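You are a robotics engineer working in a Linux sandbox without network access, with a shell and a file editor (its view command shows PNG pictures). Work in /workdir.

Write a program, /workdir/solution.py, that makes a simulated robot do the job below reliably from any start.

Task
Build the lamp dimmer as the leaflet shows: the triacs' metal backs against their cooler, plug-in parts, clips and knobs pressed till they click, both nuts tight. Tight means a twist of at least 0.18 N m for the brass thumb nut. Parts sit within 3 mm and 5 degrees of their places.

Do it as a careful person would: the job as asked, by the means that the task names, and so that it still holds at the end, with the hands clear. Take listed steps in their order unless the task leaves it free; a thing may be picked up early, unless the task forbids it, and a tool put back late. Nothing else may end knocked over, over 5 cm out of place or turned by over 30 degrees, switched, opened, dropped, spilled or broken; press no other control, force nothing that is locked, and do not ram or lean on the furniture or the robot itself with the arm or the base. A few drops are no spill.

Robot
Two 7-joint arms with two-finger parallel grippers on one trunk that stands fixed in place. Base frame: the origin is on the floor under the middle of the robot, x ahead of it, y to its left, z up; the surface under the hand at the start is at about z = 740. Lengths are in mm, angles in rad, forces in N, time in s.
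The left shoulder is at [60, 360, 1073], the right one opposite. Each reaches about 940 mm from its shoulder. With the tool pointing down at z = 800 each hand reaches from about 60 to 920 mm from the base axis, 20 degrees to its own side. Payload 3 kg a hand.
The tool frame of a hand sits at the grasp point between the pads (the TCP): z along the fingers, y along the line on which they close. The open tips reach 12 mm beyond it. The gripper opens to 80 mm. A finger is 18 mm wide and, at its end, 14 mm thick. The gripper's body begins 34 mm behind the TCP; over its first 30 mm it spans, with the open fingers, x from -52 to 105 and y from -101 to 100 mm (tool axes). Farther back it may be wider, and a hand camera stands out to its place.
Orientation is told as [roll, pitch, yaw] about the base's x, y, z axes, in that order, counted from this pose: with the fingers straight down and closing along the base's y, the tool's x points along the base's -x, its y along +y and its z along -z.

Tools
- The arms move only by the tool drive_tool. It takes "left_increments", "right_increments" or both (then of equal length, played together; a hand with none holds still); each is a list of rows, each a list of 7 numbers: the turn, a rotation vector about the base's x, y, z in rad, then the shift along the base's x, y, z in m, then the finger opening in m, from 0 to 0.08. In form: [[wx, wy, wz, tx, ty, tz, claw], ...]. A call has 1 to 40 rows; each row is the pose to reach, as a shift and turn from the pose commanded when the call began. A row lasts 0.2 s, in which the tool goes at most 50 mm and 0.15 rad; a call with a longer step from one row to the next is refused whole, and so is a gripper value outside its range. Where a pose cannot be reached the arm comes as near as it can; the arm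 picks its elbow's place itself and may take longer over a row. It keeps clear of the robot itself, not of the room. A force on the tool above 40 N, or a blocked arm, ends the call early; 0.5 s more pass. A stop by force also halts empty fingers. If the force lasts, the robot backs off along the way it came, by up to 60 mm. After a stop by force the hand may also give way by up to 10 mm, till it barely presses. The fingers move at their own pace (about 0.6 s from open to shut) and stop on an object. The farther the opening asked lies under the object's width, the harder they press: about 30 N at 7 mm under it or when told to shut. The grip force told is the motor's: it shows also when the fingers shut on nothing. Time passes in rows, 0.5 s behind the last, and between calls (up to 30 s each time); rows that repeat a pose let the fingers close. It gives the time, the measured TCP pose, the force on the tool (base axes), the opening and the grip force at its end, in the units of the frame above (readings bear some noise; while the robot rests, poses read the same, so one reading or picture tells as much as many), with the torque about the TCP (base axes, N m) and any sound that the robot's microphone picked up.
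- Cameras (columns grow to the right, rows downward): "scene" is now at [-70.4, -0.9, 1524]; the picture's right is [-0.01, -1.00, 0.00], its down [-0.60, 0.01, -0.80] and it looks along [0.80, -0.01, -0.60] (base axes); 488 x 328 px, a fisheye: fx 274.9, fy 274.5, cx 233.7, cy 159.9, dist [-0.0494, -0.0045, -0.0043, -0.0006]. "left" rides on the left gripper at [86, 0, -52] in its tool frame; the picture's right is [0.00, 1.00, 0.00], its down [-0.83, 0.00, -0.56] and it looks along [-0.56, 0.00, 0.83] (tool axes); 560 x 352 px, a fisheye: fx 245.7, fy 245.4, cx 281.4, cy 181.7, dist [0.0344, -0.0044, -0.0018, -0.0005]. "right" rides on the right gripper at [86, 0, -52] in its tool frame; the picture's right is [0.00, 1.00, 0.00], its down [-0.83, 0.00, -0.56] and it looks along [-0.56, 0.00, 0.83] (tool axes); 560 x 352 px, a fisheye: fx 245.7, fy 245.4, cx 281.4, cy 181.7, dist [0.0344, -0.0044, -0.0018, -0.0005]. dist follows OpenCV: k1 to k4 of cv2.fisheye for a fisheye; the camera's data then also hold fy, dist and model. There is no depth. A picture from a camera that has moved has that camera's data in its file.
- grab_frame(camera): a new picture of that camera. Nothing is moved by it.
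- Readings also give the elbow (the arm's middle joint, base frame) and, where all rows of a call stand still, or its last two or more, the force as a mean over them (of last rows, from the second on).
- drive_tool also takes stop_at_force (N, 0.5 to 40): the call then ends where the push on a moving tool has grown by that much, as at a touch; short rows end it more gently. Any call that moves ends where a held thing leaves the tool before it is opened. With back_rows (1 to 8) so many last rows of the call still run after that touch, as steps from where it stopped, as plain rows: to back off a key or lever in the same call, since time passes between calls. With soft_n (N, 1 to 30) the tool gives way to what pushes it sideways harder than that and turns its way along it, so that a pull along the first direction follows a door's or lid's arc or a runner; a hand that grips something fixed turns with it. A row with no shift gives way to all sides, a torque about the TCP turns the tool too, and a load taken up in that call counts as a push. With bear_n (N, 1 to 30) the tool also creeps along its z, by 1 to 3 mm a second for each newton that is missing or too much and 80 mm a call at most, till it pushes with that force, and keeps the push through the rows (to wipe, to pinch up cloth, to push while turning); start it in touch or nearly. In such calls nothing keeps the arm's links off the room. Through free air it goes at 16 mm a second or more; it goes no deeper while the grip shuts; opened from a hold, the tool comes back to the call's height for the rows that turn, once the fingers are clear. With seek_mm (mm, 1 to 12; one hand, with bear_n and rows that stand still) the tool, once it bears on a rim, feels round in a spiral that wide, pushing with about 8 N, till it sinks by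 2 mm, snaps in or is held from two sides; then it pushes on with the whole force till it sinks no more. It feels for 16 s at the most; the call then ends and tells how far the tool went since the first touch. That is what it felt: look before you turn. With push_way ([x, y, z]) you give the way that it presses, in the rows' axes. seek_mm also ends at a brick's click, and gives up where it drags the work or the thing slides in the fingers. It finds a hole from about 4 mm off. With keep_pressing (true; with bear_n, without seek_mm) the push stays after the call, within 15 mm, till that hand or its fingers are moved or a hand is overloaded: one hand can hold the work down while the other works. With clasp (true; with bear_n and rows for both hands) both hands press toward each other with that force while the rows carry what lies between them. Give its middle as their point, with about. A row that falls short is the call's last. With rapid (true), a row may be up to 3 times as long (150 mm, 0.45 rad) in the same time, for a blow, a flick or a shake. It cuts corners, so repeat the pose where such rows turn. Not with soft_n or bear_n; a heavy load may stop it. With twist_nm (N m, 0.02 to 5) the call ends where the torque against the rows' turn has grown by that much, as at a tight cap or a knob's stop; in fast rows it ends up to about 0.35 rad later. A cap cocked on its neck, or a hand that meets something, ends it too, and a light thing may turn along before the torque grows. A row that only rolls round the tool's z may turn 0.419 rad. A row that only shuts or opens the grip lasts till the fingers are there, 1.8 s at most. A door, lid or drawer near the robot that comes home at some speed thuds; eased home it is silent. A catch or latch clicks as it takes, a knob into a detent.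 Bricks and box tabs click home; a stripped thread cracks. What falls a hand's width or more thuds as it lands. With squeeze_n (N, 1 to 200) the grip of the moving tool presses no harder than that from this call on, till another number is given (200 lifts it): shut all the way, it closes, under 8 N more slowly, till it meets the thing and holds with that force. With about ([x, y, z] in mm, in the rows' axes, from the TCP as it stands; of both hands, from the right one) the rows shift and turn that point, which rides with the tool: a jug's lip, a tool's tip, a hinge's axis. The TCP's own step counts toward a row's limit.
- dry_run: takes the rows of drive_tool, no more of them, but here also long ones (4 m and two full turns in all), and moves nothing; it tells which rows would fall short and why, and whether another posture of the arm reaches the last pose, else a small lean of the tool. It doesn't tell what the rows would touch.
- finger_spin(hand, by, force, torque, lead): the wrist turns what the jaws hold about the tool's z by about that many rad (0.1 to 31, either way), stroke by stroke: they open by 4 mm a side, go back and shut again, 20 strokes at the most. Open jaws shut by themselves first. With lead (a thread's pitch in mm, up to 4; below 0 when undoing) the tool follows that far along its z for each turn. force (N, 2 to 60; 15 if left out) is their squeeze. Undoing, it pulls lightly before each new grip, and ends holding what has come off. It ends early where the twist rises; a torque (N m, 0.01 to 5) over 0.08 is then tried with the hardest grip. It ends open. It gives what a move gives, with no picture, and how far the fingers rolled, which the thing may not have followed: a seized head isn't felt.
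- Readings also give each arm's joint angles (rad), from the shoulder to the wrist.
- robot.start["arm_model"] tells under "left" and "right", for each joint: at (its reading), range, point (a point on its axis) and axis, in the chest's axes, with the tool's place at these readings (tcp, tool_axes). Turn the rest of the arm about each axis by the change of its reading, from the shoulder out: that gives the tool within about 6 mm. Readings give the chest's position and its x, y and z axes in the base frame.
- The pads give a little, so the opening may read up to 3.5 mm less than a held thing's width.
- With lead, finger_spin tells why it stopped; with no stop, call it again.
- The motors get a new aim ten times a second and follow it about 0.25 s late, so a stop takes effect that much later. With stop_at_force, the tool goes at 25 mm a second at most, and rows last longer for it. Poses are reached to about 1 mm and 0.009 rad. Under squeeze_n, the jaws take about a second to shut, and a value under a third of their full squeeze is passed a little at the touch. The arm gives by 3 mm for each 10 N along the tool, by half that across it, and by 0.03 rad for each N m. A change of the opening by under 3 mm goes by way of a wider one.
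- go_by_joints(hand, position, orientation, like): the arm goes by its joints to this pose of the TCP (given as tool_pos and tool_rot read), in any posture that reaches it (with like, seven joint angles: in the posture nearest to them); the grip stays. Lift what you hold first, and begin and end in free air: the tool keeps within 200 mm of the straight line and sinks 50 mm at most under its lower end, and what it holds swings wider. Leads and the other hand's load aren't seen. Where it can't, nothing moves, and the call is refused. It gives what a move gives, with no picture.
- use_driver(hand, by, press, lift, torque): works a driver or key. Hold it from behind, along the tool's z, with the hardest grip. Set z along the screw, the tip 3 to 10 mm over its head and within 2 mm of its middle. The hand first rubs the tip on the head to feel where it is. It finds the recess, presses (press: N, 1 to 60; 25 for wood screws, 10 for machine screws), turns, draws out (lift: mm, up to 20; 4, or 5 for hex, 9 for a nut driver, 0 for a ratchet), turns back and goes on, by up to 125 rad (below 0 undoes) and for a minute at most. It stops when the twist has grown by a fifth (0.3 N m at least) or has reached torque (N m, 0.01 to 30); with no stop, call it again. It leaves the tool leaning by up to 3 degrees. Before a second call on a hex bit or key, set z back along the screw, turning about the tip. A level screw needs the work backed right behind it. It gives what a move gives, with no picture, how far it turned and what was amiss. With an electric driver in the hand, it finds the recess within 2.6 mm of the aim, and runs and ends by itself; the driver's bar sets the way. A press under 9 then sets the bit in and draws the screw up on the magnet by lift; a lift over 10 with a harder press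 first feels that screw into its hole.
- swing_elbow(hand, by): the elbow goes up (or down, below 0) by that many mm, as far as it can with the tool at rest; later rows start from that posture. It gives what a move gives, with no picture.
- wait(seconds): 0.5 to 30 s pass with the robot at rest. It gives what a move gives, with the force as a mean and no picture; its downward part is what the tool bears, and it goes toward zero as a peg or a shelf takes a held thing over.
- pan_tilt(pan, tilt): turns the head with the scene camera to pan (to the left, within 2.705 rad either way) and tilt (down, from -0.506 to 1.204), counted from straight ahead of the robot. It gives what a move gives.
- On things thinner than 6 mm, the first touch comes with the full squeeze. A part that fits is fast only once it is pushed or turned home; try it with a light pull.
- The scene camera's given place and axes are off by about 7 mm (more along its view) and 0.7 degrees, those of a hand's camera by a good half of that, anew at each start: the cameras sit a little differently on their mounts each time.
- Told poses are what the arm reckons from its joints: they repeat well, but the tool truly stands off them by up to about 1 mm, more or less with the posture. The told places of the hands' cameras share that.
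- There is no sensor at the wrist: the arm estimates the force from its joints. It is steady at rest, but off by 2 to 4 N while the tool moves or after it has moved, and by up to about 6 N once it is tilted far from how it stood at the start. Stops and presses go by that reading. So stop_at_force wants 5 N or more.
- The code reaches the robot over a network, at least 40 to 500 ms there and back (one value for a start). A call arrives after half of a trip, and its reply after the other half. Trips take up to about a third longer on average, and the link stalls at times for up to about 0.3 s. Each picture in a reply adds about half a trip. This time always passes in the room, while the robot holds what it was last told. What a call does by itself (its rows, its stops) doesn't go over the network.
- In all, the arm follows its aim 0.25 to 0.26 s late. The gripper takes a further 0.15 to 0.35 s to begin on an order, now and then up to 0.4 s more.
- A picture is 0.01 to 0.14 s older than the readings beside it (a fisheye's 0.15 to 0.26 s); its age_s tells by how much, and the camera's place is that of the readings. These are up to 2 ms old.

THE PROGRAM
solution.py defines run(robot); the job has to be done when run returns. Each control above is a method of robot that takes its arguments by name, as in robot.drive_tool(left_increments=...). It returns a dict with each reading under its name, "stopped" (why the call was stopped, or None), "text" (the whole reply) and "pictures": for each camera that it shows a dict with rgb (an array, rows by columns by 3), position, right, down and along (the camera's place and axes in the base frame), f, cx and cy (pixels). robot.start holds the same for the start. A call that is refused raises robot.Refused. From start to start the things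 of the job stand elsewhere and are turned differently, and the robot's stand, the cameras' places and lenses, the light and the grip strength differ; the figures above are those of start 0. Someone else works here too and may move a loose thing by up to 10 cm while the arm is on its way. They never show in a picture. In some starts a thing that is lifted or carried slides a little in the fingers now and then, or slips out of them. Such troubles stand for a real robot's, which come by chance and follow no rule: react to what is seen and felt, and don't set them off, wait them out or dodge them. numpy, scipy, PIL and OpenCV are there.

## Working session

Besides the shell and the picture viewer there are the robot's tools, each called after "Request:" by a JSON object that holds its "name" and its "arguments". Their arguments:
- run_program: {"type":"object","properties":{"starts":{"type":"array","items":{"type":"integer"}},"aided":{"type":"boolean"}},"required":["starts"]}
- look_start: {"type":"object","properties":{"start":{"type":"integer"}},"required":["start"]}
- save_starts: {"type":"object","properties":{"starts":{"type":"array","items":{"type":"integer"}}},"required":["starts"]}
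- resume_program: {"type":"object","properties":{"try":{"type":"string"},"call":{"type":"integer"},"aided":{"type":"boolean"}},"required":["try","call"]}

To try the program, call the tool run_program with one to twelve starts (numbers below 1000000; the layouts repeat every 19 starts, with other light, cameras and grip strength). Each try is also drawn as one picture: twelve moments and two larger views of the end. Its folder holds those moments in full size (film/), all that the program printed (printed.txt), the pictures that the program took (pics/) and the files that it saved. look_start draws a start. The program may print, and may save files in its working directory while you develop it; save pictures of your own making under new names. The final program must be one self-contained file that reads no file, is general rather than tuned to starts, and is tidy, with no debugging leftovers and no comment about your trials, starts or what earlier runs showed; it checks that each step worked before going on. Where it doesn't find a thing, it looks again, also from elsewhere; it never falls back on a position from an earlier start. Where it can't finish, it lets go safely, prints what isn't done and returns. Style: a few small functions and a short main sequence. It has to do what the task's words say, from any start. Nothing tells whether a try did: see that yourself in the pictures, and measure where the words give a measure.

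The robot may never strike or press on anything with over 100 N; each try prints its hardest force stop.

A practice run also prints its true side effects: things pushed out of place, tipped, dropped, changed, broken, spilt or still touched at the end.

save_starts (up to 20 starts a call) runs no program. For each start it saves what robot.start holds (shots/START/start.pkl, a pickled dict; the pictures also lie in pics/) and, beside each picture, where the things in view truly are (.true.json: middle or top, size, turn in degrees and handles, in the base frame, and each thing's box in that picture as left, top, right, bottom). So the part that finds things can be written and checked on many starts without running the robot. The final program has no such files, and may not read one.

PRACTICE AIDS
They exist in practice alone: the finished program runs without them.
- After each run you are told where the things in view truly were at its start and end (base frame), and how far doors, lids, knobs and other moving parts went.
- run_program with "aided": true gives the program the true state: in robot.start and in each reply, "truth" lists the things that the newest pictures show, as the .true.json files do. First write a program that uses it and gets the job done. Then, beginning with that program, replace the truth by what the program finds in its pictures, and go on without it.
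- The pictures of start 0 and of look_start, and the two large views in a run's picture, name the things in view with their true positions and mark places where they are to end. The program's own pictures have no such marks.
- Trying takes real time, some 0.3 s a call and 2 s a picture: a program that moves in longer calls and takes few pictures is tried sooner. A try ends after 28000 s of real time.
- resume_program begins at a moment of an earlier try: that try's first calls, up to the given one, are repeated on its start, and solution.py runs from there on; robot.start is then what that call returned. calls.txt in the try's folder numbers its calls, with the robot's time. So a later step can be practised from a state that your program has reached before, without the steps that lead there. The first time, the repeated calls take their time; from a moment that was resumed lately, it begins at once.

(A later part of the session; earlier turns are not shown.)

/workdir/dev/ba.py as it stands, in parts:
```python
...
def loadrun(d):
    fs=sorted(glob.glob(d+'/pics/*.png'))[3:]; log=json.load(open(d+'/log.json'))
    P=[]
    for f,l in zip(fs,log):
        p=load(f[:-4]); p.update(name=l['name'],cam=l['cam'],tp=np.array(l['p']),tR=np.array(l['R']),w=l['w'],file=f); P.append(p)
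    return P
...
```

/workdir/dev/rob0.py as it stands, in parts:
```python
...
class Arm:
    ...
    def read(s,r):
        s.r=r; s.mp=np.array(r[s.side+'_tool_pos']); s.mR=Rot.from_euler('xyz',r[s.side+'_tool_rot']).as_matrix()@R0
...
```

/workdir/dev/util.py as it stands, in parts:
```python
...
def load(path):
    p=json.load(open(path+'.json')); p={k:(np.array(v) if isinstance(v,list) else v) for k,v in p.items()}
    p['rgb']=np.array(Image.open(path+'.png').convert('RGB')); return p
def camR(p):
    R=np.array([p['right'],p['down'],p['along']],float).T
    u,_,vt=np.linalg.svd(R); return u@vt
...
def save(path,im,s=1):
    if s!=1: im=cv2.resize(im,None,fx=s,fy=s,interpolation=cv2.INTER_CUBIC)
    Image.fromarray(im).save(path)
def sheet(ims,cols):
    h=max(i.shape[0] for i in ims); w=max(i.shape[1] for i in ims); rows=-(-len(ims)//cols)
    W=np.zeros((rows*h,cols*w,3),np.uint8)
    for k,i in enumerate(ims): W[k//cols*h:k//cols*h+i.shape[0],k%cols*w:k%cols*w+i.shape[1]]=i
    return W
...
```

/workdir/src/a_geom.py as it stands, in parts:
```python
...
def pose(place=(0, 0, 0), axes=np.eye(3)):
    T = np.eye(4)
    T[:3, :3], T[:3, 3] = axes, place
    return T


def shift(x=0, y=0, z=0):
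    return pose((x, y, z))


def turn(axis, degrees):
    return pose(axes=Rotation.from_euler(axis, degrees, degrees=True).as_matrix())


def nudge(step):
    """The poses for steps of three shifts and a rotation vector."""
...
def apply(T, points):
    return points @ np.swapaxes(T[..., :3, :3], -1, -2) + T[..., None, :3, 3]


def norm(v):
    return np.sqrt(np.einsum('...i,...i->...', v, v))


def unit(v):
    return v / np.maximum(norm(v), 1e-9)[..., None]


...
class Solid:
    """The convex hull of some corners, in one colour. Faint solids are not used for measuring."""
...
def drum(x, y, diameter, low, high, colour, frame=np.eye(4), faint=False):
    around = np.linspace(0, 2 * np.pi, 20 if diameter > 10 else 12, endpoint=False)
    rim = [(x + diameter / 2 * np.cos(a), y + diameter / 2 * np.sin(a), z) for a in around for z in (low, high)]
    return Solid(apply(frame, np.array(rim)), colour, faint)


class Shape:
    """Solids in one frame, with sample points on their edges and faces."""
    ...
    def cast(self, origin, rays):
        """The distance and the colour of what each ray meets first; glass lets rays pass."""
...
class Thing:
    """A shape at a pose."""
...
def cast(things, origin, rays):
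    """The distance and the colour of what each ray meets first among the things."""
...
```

View /workdir/tmp/a.png

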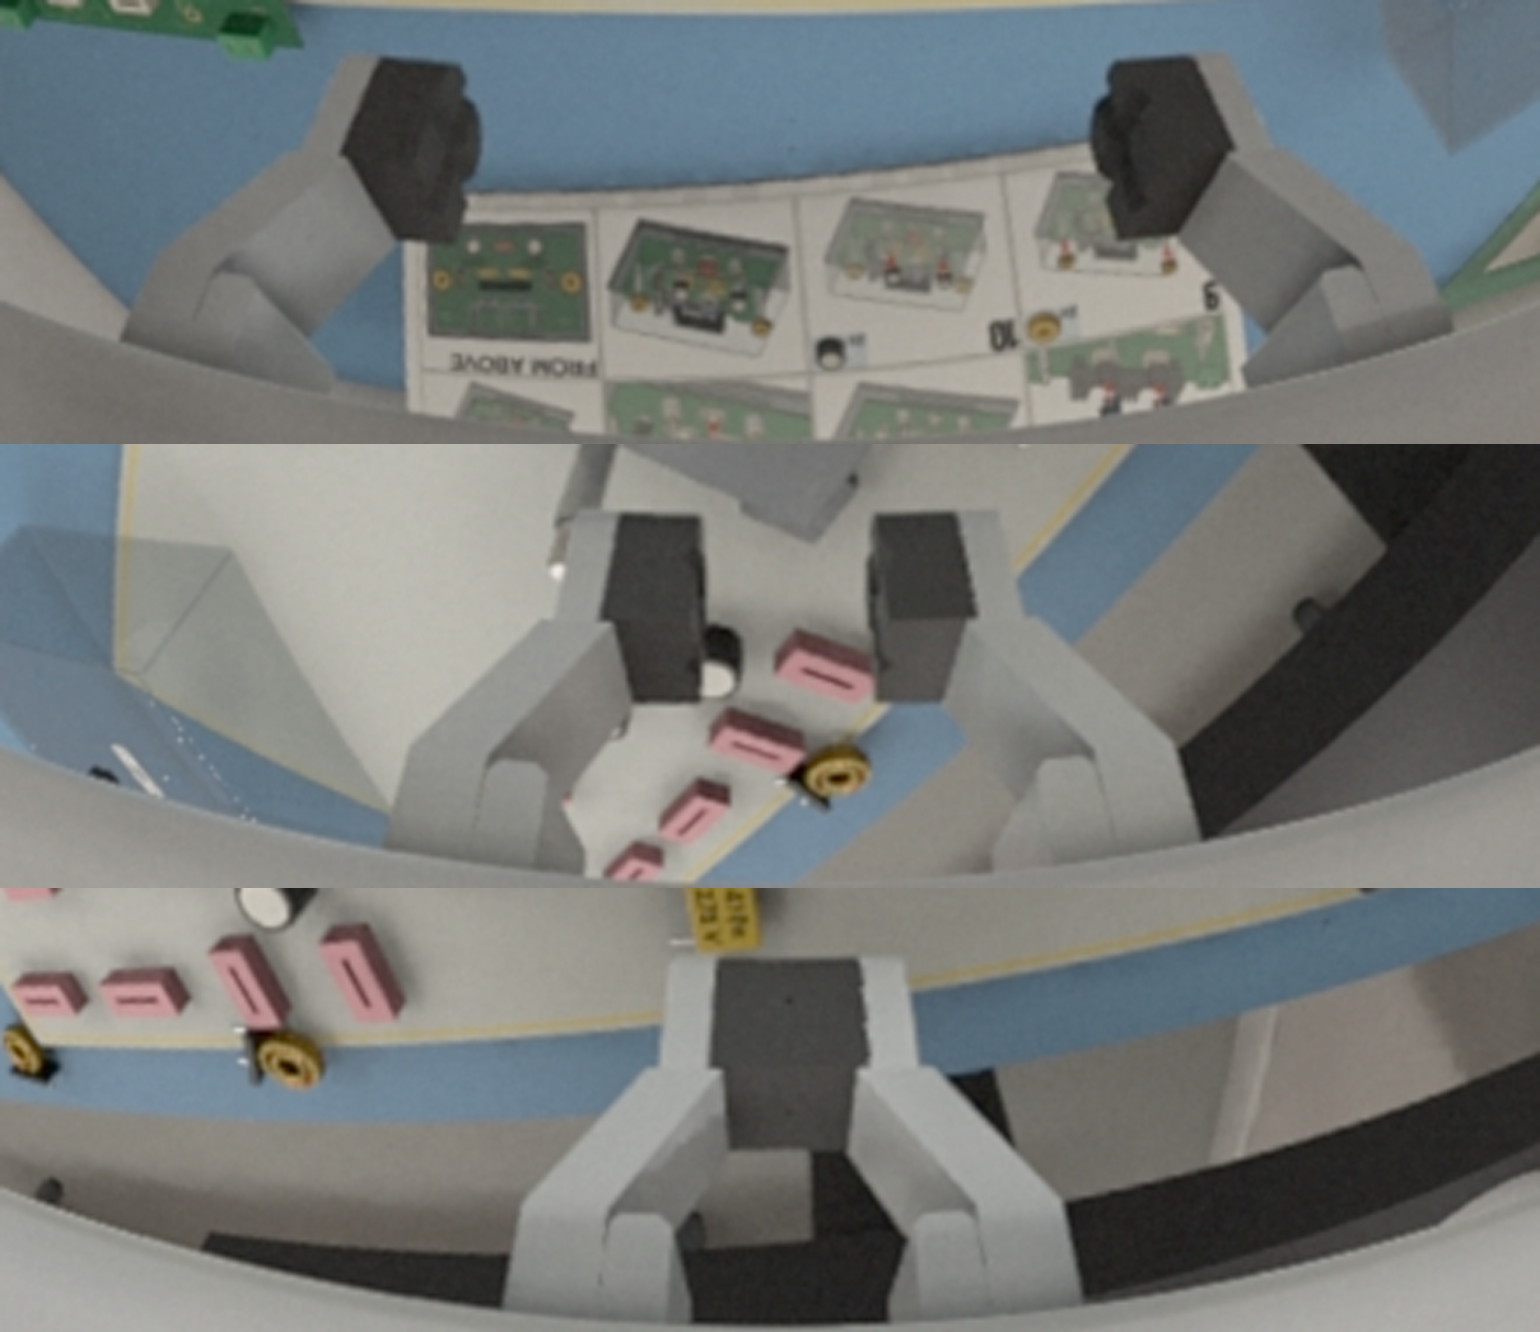

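```bash
cd /workdir && cat > src/b_shapes.py <<'E'


# ---------------------------------------------------------------- what things look like
# Typical red, green and blue of each material where the kitting mat is 1, 1, 1.

TINTS = dict(
    unknown=(.7, .7, .7), glass=(.7, .7, .7), metal=(.7, .7, .7), mat=(1, 1, 1), table=(.5, .72, .98),
    pink=(1.1, .68, .8), grey=(.58, .58, .68), black=(.12, .12, .13), blue=(.25, .33, .5), green=(.15, .42, .22),
    white=(1.15, 1.1, 1.05), yellow=(1, .78, .15), red=(.9, .18, .15), brass=(.9, .65, .2), coil=(.6, .4, .1),
    pad=(.25, .25, .25), hand=(.9, .9, .95), paper=(1, 1, 1))
COLOUR = {name: k for k, name in enumerate(TINTS)}
TINT = np.array(list(TINTS.values()))
BOTH = (-1, 1)

# The kit's frame lies on the mat under the base: x along the base, y to its back, z up.
BASE = Shape(
    [box(0, 0, 214, 144, 0, 10, 'grey')]
    + [drum(85 * s, 0, 8, 10, 76, 'metal', faint=True) for s in BOTH]
    + [drum(85 * s, 0, 6, 76, 88, 'metal') for s in BOTH]
    + [box(0, 63 * s, 104, 3, 10, 14, 'grey') for s in BOTH]
    + [box(109.5 * s, 66 * t, 5, 22, 0, 12, 'grey') for s in BOTH for t in BOTH]
    + [box(101 * s, 74.5 * t, 22, 5, 0, 12, 'grey') for s in BOTH for t in BOTH]
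    + [drum(x, y, 8, 10, 16, 'grey') for x, y in ((-72, -50), (72, -50), (-72, 50), (72, 50), (0, -28), (0, 9))], 3)
HOLDERS = [Shape([solid], 3) for solid in (
    [box(x, -115, 24, 14, 0, 14, 'pink') for x in (160, 205)]
    + [box(x, -50, 16, 16, 0, 10, 'pink') for x in (263, 347)]
    + [box(x, -115, 16, 34, 0, 10, 'pink') for x in (-160, -210)]
    + [box(x, -115, 36, 16, 0, 10, 'pink') for x in (-270, -330)]
    + [box(-300, -55, 28, 16, 0, 10, 'pink')]
    + [box(x, -55, 14, 8, 0, 12, 'grey') for x in (160, 205)]
    + [drum(x, -115, 5, 0, 12, 'grey') for x in (265, 325)]
    + [drum(x, -52, 5, 0, 10, 'grey') for x in (-160, -220)]
    + [box(x, 70, 8, 110, 0, 10, 'grey') for x in (175, 290)])]
MAT = Shape([box(0, 0, 770, 300, -8, 0, 'mat')], 6)
TABLE = Shape([box(0, 100, 1060, 640, -40, -8, 'table', faint=True)])
LEAFLET = Shape([Solid([(x, y + h * .342, h * .94) for x in (-210, 210) for y in (0, 2) for h in (0, 297)], 'paper')], 8)

# The parts' frames lie as the kit's does once they are built in; z is 0 where they rest.
BOARD = Shape(
    [box(0, 0, 190, 120, -1.6, 0, 'green')]
    + [box(0, -42, 24, 10.4, 0, 9, 'white')]
    + [solid for s in BOTH for solid in (
        box(21 * s, -11.3, 32, 10.4, 0, 9, 'white'), box(58 * s, -4, 12.5, 27, 0, 9, 'white'),
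        box(22 * s, 26, 22, 9.5, 0, 14, 'white'), box(76 * s, 46, 22, 14, 0, 14, 'green'),
        drum(40 * s, -41, 17, 0, 15, 'metal'), drum(40 * s, -41, 6, 15, 73.4, 'metal'),
        drum(85 * s, 0, 14, 0, .1, 'brass'))], 3)
TRIAC = Shape([box(0, 0, 16, 5, 0, 21, 'black'), box(0, 2.5, 13, .2, 2, 19, 'metal')]
              + [box(x, 0, 1.2, .8, -12, 0, 'metal') for x in (-5.4, 0, 5.4)])
COOLER = Shape(
    [box(0, -10.5, 92, 3, 15, 35, 'black')]
    + [box(x * s, 1.5, 1.5, 21, 15, 31, 'black') for x in (3, 9, 34) for s in BOTH]
    + [solid for s in BOTH for solid in (box(42 * s, 1.5, 8, 21, 0, 31, 'black'), drum(42 * s, 2.5, 3.6, -8, 0, 'metal'))], 2)
CLIP = Shape([box(0, 0, 14, 5, 15, 25.5, 'blue'), box(0, 0, 14, 12, 13.5, 15, 'blue')]
             + [Solid([(x, y * s, z) for x in (-7, 7) for y, z in ((4.5, 14), (6, 14), (5.5, 0), (7, 0))], 'blue') for s in BOTH])
CHOKE = Shape([box(0, 0, 15, 28, 0, 3, 'black'), drum(0, 0, 26, -6, 6, 'coil', shift(z=16) @ turn('y', 90))]
              + [box(0, 9 * s, 1.5, 1.5, -8, 0, 'metal') for s in BOTH])
CAPACITOR = Shape([box(0, 0, 26, 10, 0, 19, 'yellow')] + [box(11.25 * s, 0, 1.5, 1.5, -8, 0, 'metal') for s in BOTH])
FUSE = Shape([box(0, 0, 24, 10, 0, 18, 'red')] + [box(7 * s, 0, 1.5, 1.5, -8, 0, 'metal') for s in BOTH])
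COVER = Shape([box(0, 0, 206, 136, 0, 68, 'glass'), box(0, 7, 68, 12, 85, 93, 'black')]
              + [solid for s in BOTH for solid in (box(30 * s, 7, 8, 12, 68, 85, 'black'),
                                                   box(40 * s, -19, 30, 8, 68, 68.2, 'white'))], 3)
NUT = Shape([drum(0, 0, 26, 5, 15, 'brass'), drum(0, 0, 14, 0, 5, 'brass')])
KNOB = Shape([drum(0, 0, 23, 0, 16.6, 'black'), drum(0, 0, 17, 16.6, 17, 'white')])

# The hand in its tool frame; a finger's frame lies on the face of its pad.
FINGER = Shape([
    Solid([(x * s, y, z) for s in BOTH for y in (0, 8.5) for x, z in ((9, -6), (9, 9), (6, 12))], 'pad'),
    Solid([(x * s, y, z) for s in BOTH for y in (8.5, 14) for x, z in ((9, -6), (9, 9), (6, 12))], 'hand', faint=True),
    Solid([(9.5 * s, y, z) for s in BOTH for y, z in ((5, -6), (15, -6), (16, -22), (26, -22))], 'hand', faint=True),
    box(0, 18, 21, 17, -34, -22, 'hand', faint=True)])
PALM = Shape([
    Solid([(x * s, 101 * t, z) for s in BOTH for t in BOTH for x, z in ((18, -34), (31, -100), (31, -112))], 'hand', faint=True),
    box(-40, 0, 24, 32, -83, -43, 'hand', faint=True), drum(0, 0, 92, -230, -112, 'hand', faint=True)])
E
cat > src/c_vision.py <<'E'


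# ---------------------------------------------------------------- pictures

class View:
    """A picture with its camera's pose and the robot's hands as they stood in it."""

    def __init__(self, picture, T, hands, white):
        self.rgb = picture['rgb'].astype(np.float32) / np.float32(white)
        self.T, self.hands = T, hands
        self.focal, self.centre = np.array([picture['f'], picture['fy']]), np.array([picture['cx'], picture['cy']])
        self.bend = np.r_[picture['dist'][::-1], 1]

    @property
    def eye(self):
        return self.T[:3, 3]

    def pixels(self, points):
        """Where points of the camera's frame show."""
        radius = np.maximum(np.hypot(points[..., 0], points[..., 1]), 1e-9)
        angle = np.arctan2(radius, points[..., 2])
        return self.centre + self.focal * points[..., :2] * (angle * np.polyval(self.bend, angle ** 2) / radius)[..., None]

    def project(self, points):
        return self.pixels((points - self.eye) @ self.T[:3, :3])

    def rays(self, pixels):
        flat = (pixels - self.centre) / self.focal
        angle = bent = norm(flat)
        for _ in range(3):
            angle = bent / np.polyval(self.bend, angle ** 2)
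        return np.concatenate([unit(flat) * np.sin(angle)[..., None], np.cos(angle)[..., None]], -1) @ self.T[:3, :3].T

    def shows(self, pixels, rim=4):
        size = np.array(self.rgb.shape[1::-1])
        return ((pixels > rim) & (pixels < size - 1 - rim)).all(-1) & (norm(pixels - self.centre) < 278 - rim)

    def colours(self, pixels):
        """The colours at a table of pixel positions."""
        return cv2.remap(self.rgb, pixels.astype(np.float32), None, cv2.INTER_CUBIC, borderMode=cv2.BORDER_REPLICATE)


# ---------------------------------------------------------------- measuring by edges

def outline(view, thing, others, most=500):
    """The thing's edges that the view shows: points in its frame, pixels, normals, expected contrasts."""
    eye = (view.eye - thing.T[:3, 3]) @ thing.T[:3, :3]
    point, tangent, left, right = thing.shape.edges.swapaxes(0, 1)
    faces_a, faces_b = ((eye - point) * left).sum(1) > 0, ((eye - point) * right).sum(1) > 0
    keep = np.flatnonzero((faces_a != faces_b) | (faces_a & ((left * right).sum(1) < .8)))
    world = apply(thing.T, point[keep])
    pixel = view.project(world)
    along = view.project(world + tangent[keep] @ thing.T[:3, :3].T * .1) - pixel
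    inside = np.flatnonzero(view.shows(pixel) & (norm(along) > .04 * view.focal[0] / norm(world - view.eye)))
    inside = inside[::len(inside) // most + 1]
    point, world, pixel, normal = point[keep][inside], world[inside], pixel[inside], unit(along[inside]) @ [[0, 1], [-1, 0]]
    rays = view.rays(np.vstack([pixel + normal * side for side in (-.9, 0, .9)]))
    depth, colour = (a.reshape(3, -1) for a in cast([thing, *others], view.eye, rays))
    free = depth[1] > norm(world - view.eye) - 1
    contrast = TINT[colour[2]] - TINT[colour[0]]
    contrast[(colour[[0, 2]] <= COLOUR['metal']).any(0)] = 0
    return point[free], pixel[free], normal[free], contrast[free]


def match(view, pixel, normal, contrast, reach):
    """How far along its normal the best edge of the picture lies from each point, and how clear it is."""
    steps = np.arange(-reach - 1.5, reach + 1.75, .5)
    line = pixel[:, None] + normal[:, None] * steps[:, None]
    side = (normal @ [[0, -1], [1, 0]])[:, None]
    strip = sum(view.colours(line + side * k) for k in (-1, 0, 1)) / 3
    slope = strip[:, 3:-1] + strip[:, 4:] - strip[:, 1:-3] - strip[:, :-4]
    size = norm(contrast)[:, None]
    answer = np.where(size > .1, np.einsum('nsc,nc->ns', slope, unit(contrast)), .6 * norm(slope))
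    peak = (answer[:, 1:-1] >= answer[:, :-2]) & (answer[:, 1:-1] > answer[:, 2:])
    clear = np.clip(answer[:, 1:-1] * peak / (.25 + .5 * size), 0, None)
    clear = clear ** 2 / (clear ** 2 + .1)
    best = (clear * (1 - .5 * (steps[3:-3] / reach) ** 2)).argmax(1)
    row = np.arange(len(best))
    a, b, c = (answer[row, best + k] for k in range(3))
    offset = steps[3:-3][best] + .25 * np.clip((c - a) / np.maximum(2 * b - a - c, 1e-6), -1, 1)
    return offset, clear[row, best]


def adjust(sights, spread, reaches):
    """Finds the step that lays model edges on picture edges, and how well they then agree.

    sights(step) lists (view, camera's pose, thing, things round it); spread is how large each number
    of the step may be expected to be; reaches are the search widths in pixels, round by round."""
    step, spread = np.zeros(len(spread)), np.asarray(spread, float)
    for reach in reaches:
        found = []
        for view, camera, thing, others in sights(step):
            kept, view.T = view.T, camera
            point, pixel, normal, contrast = outline(view, thing, others)
            view.T = kept
            offset, clear = match(view, pixel, normal, contrast, reach) if len(point) else (np.zeros(0),) * 2
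            found.append((point, pixel + normal * offset[:, None], normal, clear))

        def misses(trial):
            return np.concatenate([((view.pixels(apply(inv(camera) @ thing.T, point)) - target) * normal).sum(1)
                                   for (view, camera, thing, _), (point, target, normal, _) in zip(sights(trial), found)])

        clear, miss = np.concatenate([f[3] for f in found]), misses(step)
        slopes = np.array([(misses(step + row) - miss) * 1e3 for row in np.diag(spread * 1e-3)]).T
        change = np.zeros(len(step))
        for width in np.array([.8, .6, .45, .35, .3, .3]) * reach:
            weight = clear / (1 + ((miss + slopes @ change) / width) ** 2) ** 2 * 4 / reach ** 2
            curvature = slopes.T * weight @ slopes + np.eye(len(step))
            change = -np.linalg.solve(curvature, slopes.T * weight @ miss + step / spread)
        step, miss = step + change * spread, miss + slopes @ change
    return step, clear / (1 + (miss / .8) ** 4)


def measure(thing, views, others, mm=3., degrees=6., reaches=(4, 3, 2, 2)):
    """The thing's pose as its edges give it, and the evidence of each edge point."""
    centre = shift(*thing.shape.middle)

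    def moved(step):
        return thing.T @ centre @ nudge(step) @ inv(centre)

    def sights(step):
        trial = Thing(thing.shape, moved(step))
        return [(view, view.T, trial, others + view.hands) for view in views]

    step, evidence = adjust(sights, np.r_[np.ones(3) * mm, np.ones(3) * np.radians(degrees)], reaches)
    return moved(step), evidence
E
cat > dev/lib.py <<'E'
import sys,os,glob,json,pickle,time
os.chdir('/workdir'); sys.path.insert(0,'/workdir/dev')
import util
from util import save,sheet
from PIL import Image
for _f in sorted(glob.glob('/workdir/src/*.py')): exec(compile(open(_f).read(),_f,'exec'),globals())
np.set_printoptions(precision=2,suppress=True,linewidth=170)
def hand_things(T,w):
    return [Thing(FINGER,T@shift(y=w/2)),Thing(FINGER,T@turn('z',180)@shift(y=w/2)),Thing(PALM,T)]
def oldviews(d):
    import ba
    P=ba.loadrun(d); cal=pickle.load(open(d+'/cal.pkl','rb')) if os.path.exists(d+'/cal.pkl') else None
    V=[]
    for p in P:
        q=ba.fix(p,cal[p['cam']]) if cal else p
        v=View(p,pose(q['position'],util.camR(q)),hand_things(pose(p['tp'],p['tR']),p['w']),(150,150,140)); v.name=p['name']; v.cam=p['cam']; v.tool=pose(p['tp'],p['tR']); v.w=p['w']
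        v.told=pose(p['position'],util.camR(p))
        V.append(v)
    return V
def draw(view,things,others=(),s=3,crop=None,gamma=.7,res=False):
    im=(255*np.clip(view.rgb*.6,0,1)**gamma).astype(np.uint8)
    im=cv2.resize(im,None,fx=s,fy=s,interpolation=cv2.INTER_CUBIC)
    for t in things:
        pt,px,n,c=outline(view,t,[o for o in list(things)+list(others) if o is not t]+view.hands,3000)
        for p in px: cv2.circle(im,tuple(np.round(((p+.5)*s-.5)*16).astype(int)),10,(255,0,255),-1,cv2.LINE_AA,4)
    if crop is not None:
        if isinstance(crop,(int,float)):
            c=view.project(things[0].middle); crop=(c[0]-crop,c[1]-crop,c[0]+crop,c[1]+crop)
        x0,y0,x1,y1=[int(a*s) for a in crop]; im=np.pad(im,((900,900),(900,900),(0,0)))[y0+900:y1+900,x0+900:x1+900]
    return im
def show(T): 
    return '%s rpy %s'%(T[:3,3].round(2),Rotation.from_matrix(T[:3,:3]).as_euler('xyz',degrees=True).round(2))
E
cat > tmp/t1.py <<'E'
exec(open('/workdir/dev/lib.py').read())
V=oldviews('runs/007_start11')
K=shift(555,15,748)@turn('z',-90)
env=[Thing(TABLE,K),Thing(MAT,K)]
base=Thing(BASE,K); vs=[v for v in V if v.name=='base']
t=time.time(); T,e=measure(base,vs,env); print(show(T),e.mean(),len(e),time.time()-t)
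H=[Thing(h,K) for h in HOLDERS]
save('tmp/a.png',sheet([draw(V[i],[base,env[1]]+H,env[:1],s=2) for i in (1,2,16,17,25,26)],2))
E
python3 tmp/t1.py
```

```text
[555.07  15.32 745.73] rpy [  0.05   0.04 -90.08] 0.41573301693996845 4901 0.15777969360351562
```

View /workdir/tmp/a.png

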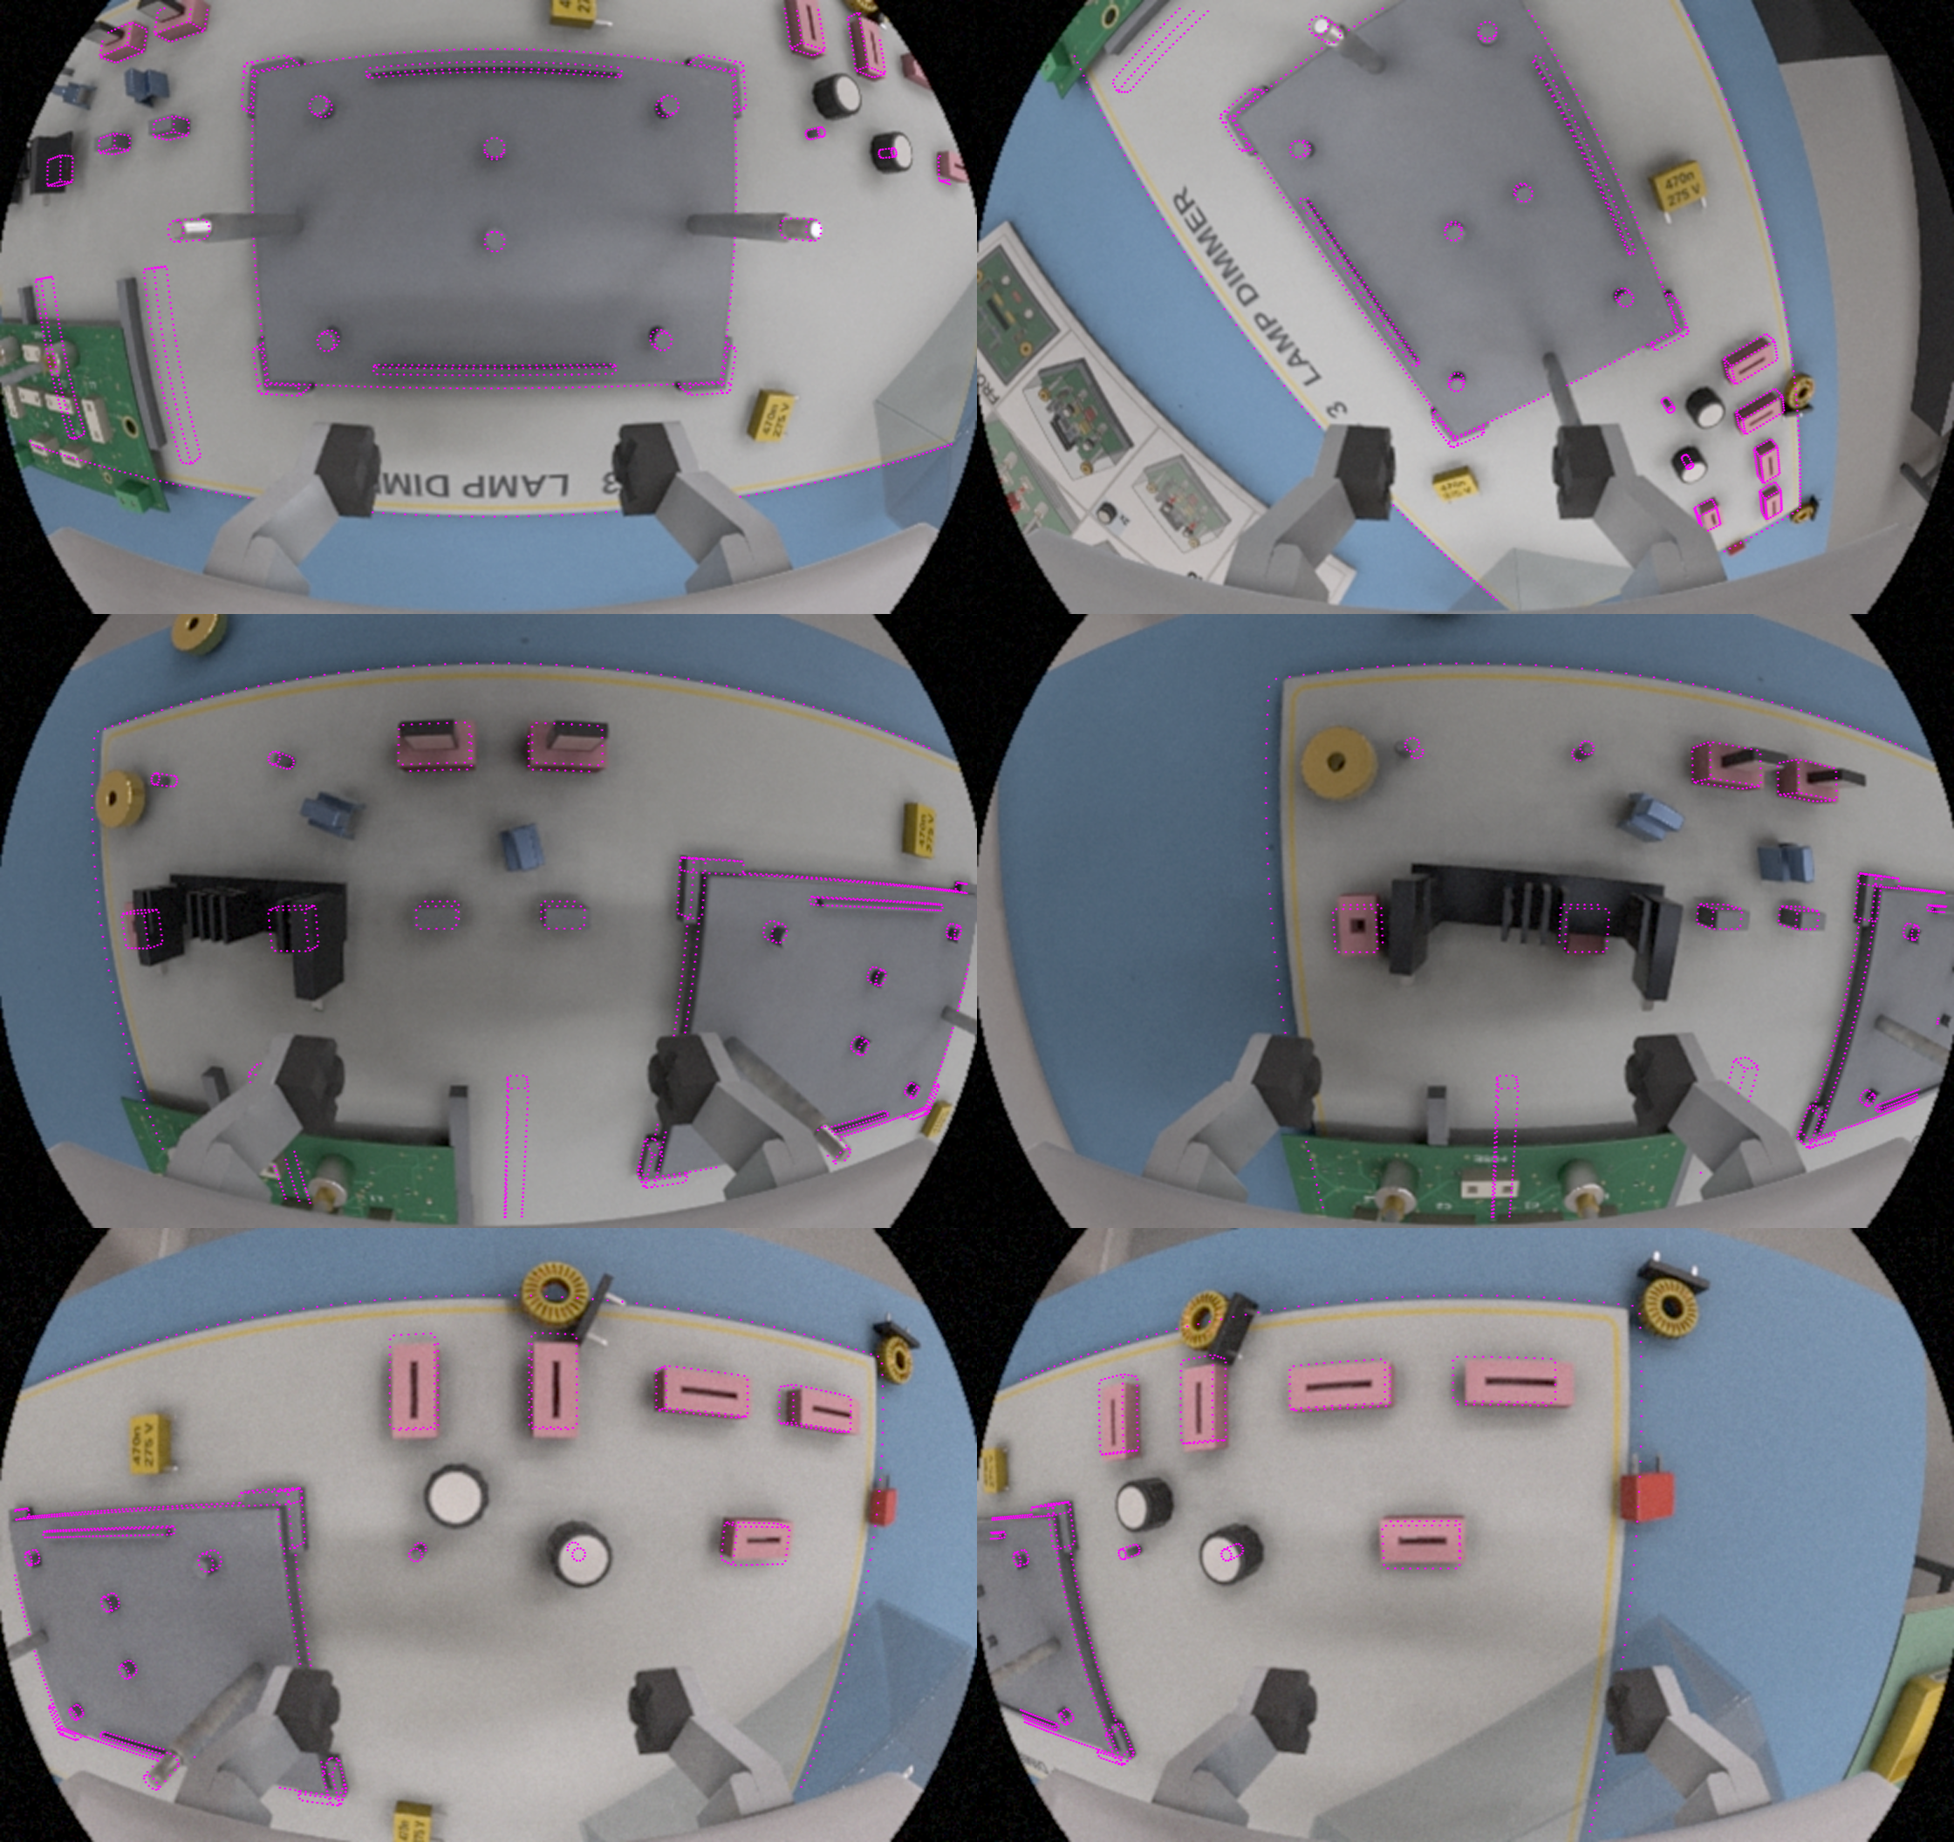

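```bash
cd /workdir && cat >> dev/lib.py <<'E'
def fit_dims(build,p,frames,views,others,reaches=(5,4,3,3,2,2,2),spread=2.,spacing=1.5,extra=None):
    """build(**p) -> solids; frames: one pose per view (or one for all); fits all entries of p"""
    p=dict(p); keys=list(p)
    if isinstance(frames,np.ndarray) and frames.ndim==2: frames=[frames]*len(views)
    for r in reaches:
        S=build(**p); sh=[Shape([s],spacing) for s in S]; idx=[i for i,s in enumerate(S) if not s.faint]
        D=[]
        for k in keys:
            S2=build(**{**p,k:p[k]+.05}); d=[]
            for a,b in zip(S,S2):
                A=np.eye(4); A[:3]=np.linalg.lstsq(np.c_[a.corners,np.ones(len(a.corners))],b.corners,rcond=None)[0].T; d.append((A-np.eye(4))/.05)
            D.append(d)
        D=np.array(D); whole=Shape(S)
        def sights(step):
            A=np.eye(4)+np.tensordot(step,D,1)
            return [(v,v.T,Thing(sh[i],F@A[i]),[Thing(whole,F)]+others+v.hands) for v,F in zip(views,frames) for i in idx]
        st,e=adjust(sights,np.ones(len(keys))*spread,(r,))
        for k,s in zip(keys,st): p[k]+=s
    print({k:round(float(v),2) for k,v in p.items()},'ev %.2f n %d'%(e.mean(),len(e)))
    return p
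E
cat > tmp/t1.py <<'E'
exec(open('/workdir/dev/lib.py').read())
for run,c in (('runs/007_start11',(555,15)),('runs/008_start14',(605,65))):
    V=oldviews(run)
    K=shift(*c,748)@turn('z',-90)
    env=[Thing(TABLE,K)]; vs=[v for v in V if v.name in('base','right holders','left holders','holders','holdR','holdL') or 0]
    print(set(v.name for v in V)); vs=V[:27] if '007' in run else V[:19]
    fit_dims(lambda x,y,a,b,z:[box(x,y,a,b,-8,z,'mat')],dict(x=0,y=0,a=762,b=298,z=0),K,vs,env+[Thing(BASE,K)],spacing=5)
    env.append(Thing(Shape([box(0,0,760,300,-8,0,'mat')]),K))
    vb=[v for v in V if v.name=='base']
    def b(x,y,a,b,z,A,B,Z,L,ry,rz,rl,rt):
        return [box(x,y,a,b,0,z,'grey')]+[box(x,y+ry*s,rl,rt,z,rz,'grey') for s in BOTH]+[box(x+(A/2-2.5)*s,y+(B-L)/2*t,5,L,0,Z,'grey') for s in BOTH for t in BOTH]+[box(x+(A-L)/2*s,y+(B/2-2.5)*t,L,5,0,Z,'grey') for s in BOTH for t in BOTH]
    p=fit_dims(b,dict(x=0,y=0,a=214,b=144,z=8,A=222,B=152,Z=11,L=22,ry=63,rz=13,rl=104,rt=3),K,vb,env,spacing=3)
    env.append(Thing(Shape(b(**p)),K))
    fit_dims(lambda X,Y,d,z,a,b:[drum(x,y,d,8,z,'grey') for x,y in ((-X,-Y),(X,-Y),(-X,Y),(X,Y),(0,a),(0,b))],dict(X=72,Y=50,d=8,z=15,a=-28,b=9),K,vb,env,reaches=(3,2,2,2))
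    fit_dims(lambda X,x,y,d,D,z,Z:[drum(x+X*s,y,d,8,z,'metal') for s in BOTH]+[drum(x+X*s,y,D,z,Z,'metal') for s in BOTH],dict(X=85,x=0,y=0,d=8,D=6,z=75,Z=87),K,vb,env,reaches=(3,2,2,2))
    def holder(xs,y,a,b,h,col):
        fit_dims(lambda x,y,a,b,h:[box(X+x,y,a,b,0,h,col) for X in xs],dict(x=0,y=y,a=a,b=b,h=h),K,vs,env,reaches=(4,3,3,2,2))
    holder((160,205),-115,24,14,14,'pink'); holder((263,347),-50,14,18,10,'pink'); holder((-160,-210),-115,16,34,9,'pink'); holder((-270,-330),-115,36,16,9,'pink'); holder((-300,),-55,28,16,9,'pink')
    holder((160,205),-55,14,8,10,'grey'); holder((190,),70,6,100,10,'grey'); holder((330,),70,6,100,10,'grey')
E
python3 tmp/t1.py
```

```text
{'base', 'hold', 'cover', 'board'}
{'x': -0.55, 'y': 0.25, 'a': 758.97, 'b': 298.76, 'z': -0.79} ev 0.66 n 5180
{'x': -0.37, 'y': -0.08, 'a': 210.68, 'b': 141.08, 'z': 11.25, 'A': 224.97, 'B': 155.09, 'Z': 6.53, 'L': 25.6, 'ry': 61.29, 'rz': 16.14, 'rl': 99.63, 'rt': 0.03} ev 0.64 n 8696
{'X': 69.87, 'Y': 47.91, 'd': 7.52, 'z': 19.4, 'a': -26.99, 'b': 7.94} ev 0.53 n 2510
{'X': 84.7, 'x': -0.18, 'y': -0.16, 'd': 8.63, 'D': 5.82, 'z': 75.8, 'Z': 87.34} ev 0.59 n 3625
{'x': -0.82, 'y': -114.94, 'a': 25.8, 'b': 15.23, 'h': 13.18} ev 0.57 n 3762
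{'x': -0.76, 'y': -51.08, 'a': 14.46, 'b': 21.44, 'h': 8.8} ev 0.26 n 2433
{'x': -0.57, 'y': -111.39, 'a': 16.24, 'b': 33.87, 'h': 10.02} ev 0.64 n 4003
{'x': -0.58, 'y': -114.37, 'a': 38.44, 'b': 15.85, 'h': 10.09} ev 0.61 n 2699
{'x': -0.5, 'y': -57.47, 'a': 31.0, 'b': 15.84, 'h': 10.09} ev 0.71 n 1443
{'x': -0.69, 'y': -54.92, 'a': 15.25, 'b': 7.4, 'h': 15.2} ev 0.67 n 2286
{'x': 1.13, 'y': 69.96, 'a': 8.45, 'b': 99.89, 'h': 9.25} ev 0.40 n 4757
{'x': 0.18, 'y': 69.78, 'a': 5.06, 'b': 97.19, 'h': 7.06} ev 0.17 n 4023
{'cooler', 'base', 'clip'}
{'x': -0.52, 'y': -0.24, 'a': 758.24, 'b': 298.03, 'z': -1.17} ev 0.79 n 3771
{'x': -0.25, 'y': -0.29, 'a': 211.1, 'b': 141.18, 'z': 9.91, 'A': 224.67, 'B': 154.72, 'Z': 5.7, 'L': 25.68, 'ry': 60.99, 'rz': 15.31, 'rl': 99.54, 'rt': 0.0} ev 0.66 n 8567
{'X': 69.86, 'Y': 47.94, 'd': 7.62, 'z': 18.41, 'a': -27.27, 'b': 7.71} ev 0.55 n 2542
{'X': 84.89, 'x': -0.3, 'y': -0.43, 'd': 8.58, 'D': 5.82, 'z': 74.92, 'Z': 86.36} ev 0.64 n 3655
{'x': -0.52, 'y': -114.79, 'a': 26.92, 'b': 15.16, 'h': 12.61} ev 0.57 n 3657
{'x': -1.57, 'y': -51.6, 'a': 14.42, 'b': 21.58, 'h': 11.6} ev 0.38 n 2352
{'x': 0.73, 'y': -111.93, 'a': 15.94, 'b': 33.25, 'h': 10.0} ev 0.68 n 2945
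{'x': 1.47, 'y': -114.86, 'a': 37.27, 'b': 15.61, 'h': 9.95} ev 0.57 n 1436
{'x': 1.07, 'y': -55.26, 'a': 30.76, 'b': 9.22, 'h': 10.1} ev 0.61 n 919
{'x': -1.28, 'y': -55.09, 'a': 15.2, 'b': 12.59, 'h': 15.96} ev 0.51 n 2597
{'x': -1.2, 'y': 69.24, 'a': 4.27, 'b': 93.65, 'h': 7.82} ev 0.13 n 3176
{'x': -4.38, 'y': 70.15, 'a': 0.67, 'b': 98.32, 'h': 6.7} ev 0.43 n 2395
```

```bash
cd /workdir && cat > tmp/t2.py <<'E'
exec(open('/workdir/dev/lib.py').read())
V=oldviews('runs/007_start11')
K=shift(555,15,748)@turn('z',-90)
env=[Thing(TABLE,K),Thing(MAT,K)]
vs=[v for v in V if v.name=='board']
B=Thing(BOARD,shift(660,-283,759.6)@turn('z',-91))
B.T,e=measure(B,vs,env); print(show(B.T),e.mean())
def b(a,b,fy,fa,fb,fh,cx,cy,ca,cb,ch,kx,ky,ka,kb,kh,tx,ty,ta,tb,th,px,py,pd,ph,sh,gx,gy,ga,gb,gh,hx,hd,qx,qy,qd):
    return ([box(0, 0, a, b, -1.6, 0, 'green')]
    + [box(0, fy,fa,fb, 0, fh, 'white')]
    + [solid for s in BOTH for solid in (
        box(cx * s, cy,ca,cb, 0, ch, 'white'), box(kx * s, ky,ka,kb, 0, kh, 'white'),
        box(tx * s, ty,ta,tb, 0, th, 'white'), box(gx * s, gy,ga,gb, 0, gh, 'green'),
        drum(px * s, py, pd, 0, ph, 'metal'), drum(px * s, py, 6, ph, sh, 'metal'),
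        drum(hx * s, 0, hd, 0, .1, 'brass'),drum(qx * s, qy, qd, 0, .1, 'brass'))])
p=dict(a=190,b=120,fy=-42,fa=24,fb=10.4,fh=9,cx=21,cy=-11.3,ca=32,cb=10.4,ch=9,kx=58,ky=-4,ka=12.5,kb=27,kh=9,tx=22,ty=26,ta=22,tb=9.5,th=14,px=40,py=-41,pd=17,ph=15,sh=73.4,gx=76,gy=46,ga=22,gb=14,gh=14,hx=85,hd=14,qx=42,qy=43.5,qd=8)
for k in range(3):
    p=fit_dims(b,p,B.T,vs,env,reaches=(3,2,2),spacing=2)
    B=Thing(Shape(b(**p),2),B.T); B.T,e=measure(B,vs,env); print(show(B.T),e.mean())
save('tmp/a.png',sheet([draw(vs[i],[B],env,s=2.4,crop=(80,0,480,300)) for i in (0,2,3,4,5,7)],2))
E
python3 tmp/t2.py
```

```text
[ 660.03 -282.33  759.62] rpy [  0.24  -0.1  -90.62] 0.527362793378451
{'a': 189.8, 'b': 119.83, 'fy': -43.01, 'fa': 24.23, 'fb': 10.31, 'fh': 9.37, 'cx': 21.01, 'cy': -11.03, 'ca': 31.76, 'cb': 10.32, 'ch': 9.19, 'kx': 58.02, 'ky': -4.02, 'ka': 12.33, 'kb': 27.23, 'kh': 9.16, 'tx': 21.98, 'ty': 25.98, 'ta': 21.21, 'tb': 9.17, 'th': 14.06, 'px': 40.02, 'py': -42.92, 'pd': 17.54, 'ph': 17.66, 'sh': 72.8, 'gx': 76.03, 'gy': 45.88, 'ga': 21.56, 'gb': 13.53, 'gh': 14.54, 'hx': 84.66, 'hd': 13.84, 'qx': 41.83, 'qy': 43.57, 'qd': 8.48} ev 0.62 n 11763
[ 660.   -282.33  759.65] rpy [  0.14  -0.09 -90.63] 0.6385904124344683
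{'a': 189.74, 'b': 119.76, 'fy': -43.0, 'fa': 24.23, 'fb': 10.3, 'fh': 9.26, 'cx': 21.0, 'cy': -11.02, 'ca': 31.76, 'cb': 10.32, 'ch': 9.13, 'kx': 58.02, 'ky': -4.0, 'ka': 12.33, 'kb': 27.23, 'kh': 9.11, 'tx': 21.98, 'ty': 25.99, 'ta': 21.21, 'tb': 9.17, 'th': 14.07, 'px': 40.02, 'py': -43.0, 'pd': 17.71, 'ph': 17.62, 'sh': 72.69, 'gx': 76.03, 'gy': 45.89, 'ga': 21.55, 'gb': 13.53, 'gh': 14.57, 'hx': 84.64, 'hd': 13.84, 'qx': 41.83, 'qy': 43.61, 'qd': 8.48} ev 0.63 n 11749
[ 659.99 -282.33  759.69] rpy [  0.09  -0.09 -90.63] 0.6417673404697956
{'a': 189.69, 'b': 119.72, 'fy': -42.99, 'fa': 24.23, 'fb': 10.3, 'fh': 9.18, 'cx': 21.0, 'cy': -11.01, 'ca': 31.76, 'cb': 10.32, 'ch': 9.09, 'kx': 58.03, 'ky': -3.99, 'ka': 12.33, 'kb': 27.22, 'kh': 9.07, 'tx': 21.98, 'ty': 26.0, 'ta': 21.21, 'tb': 9.17, 'th': 14.06, 'px': 40.01, 'py': -43.02, 'pd': 17.74, 'ph': 17.55, 'sh': 72.6, 'gx': 76.03, 'gy': 45.89, 'ga': 21.55, 'gb': 13.52, 'gh': 14.58, 'hx': 84.63, 'hd': 13.84, 'qx': 41.83, 'qy': 43.62, 'qd': 8.47} ev 0.63 n 11750
[ 659.98 -282.33  759.71] rpy [  0.07  -0.09 -90.63] 0.6425707968352797
```

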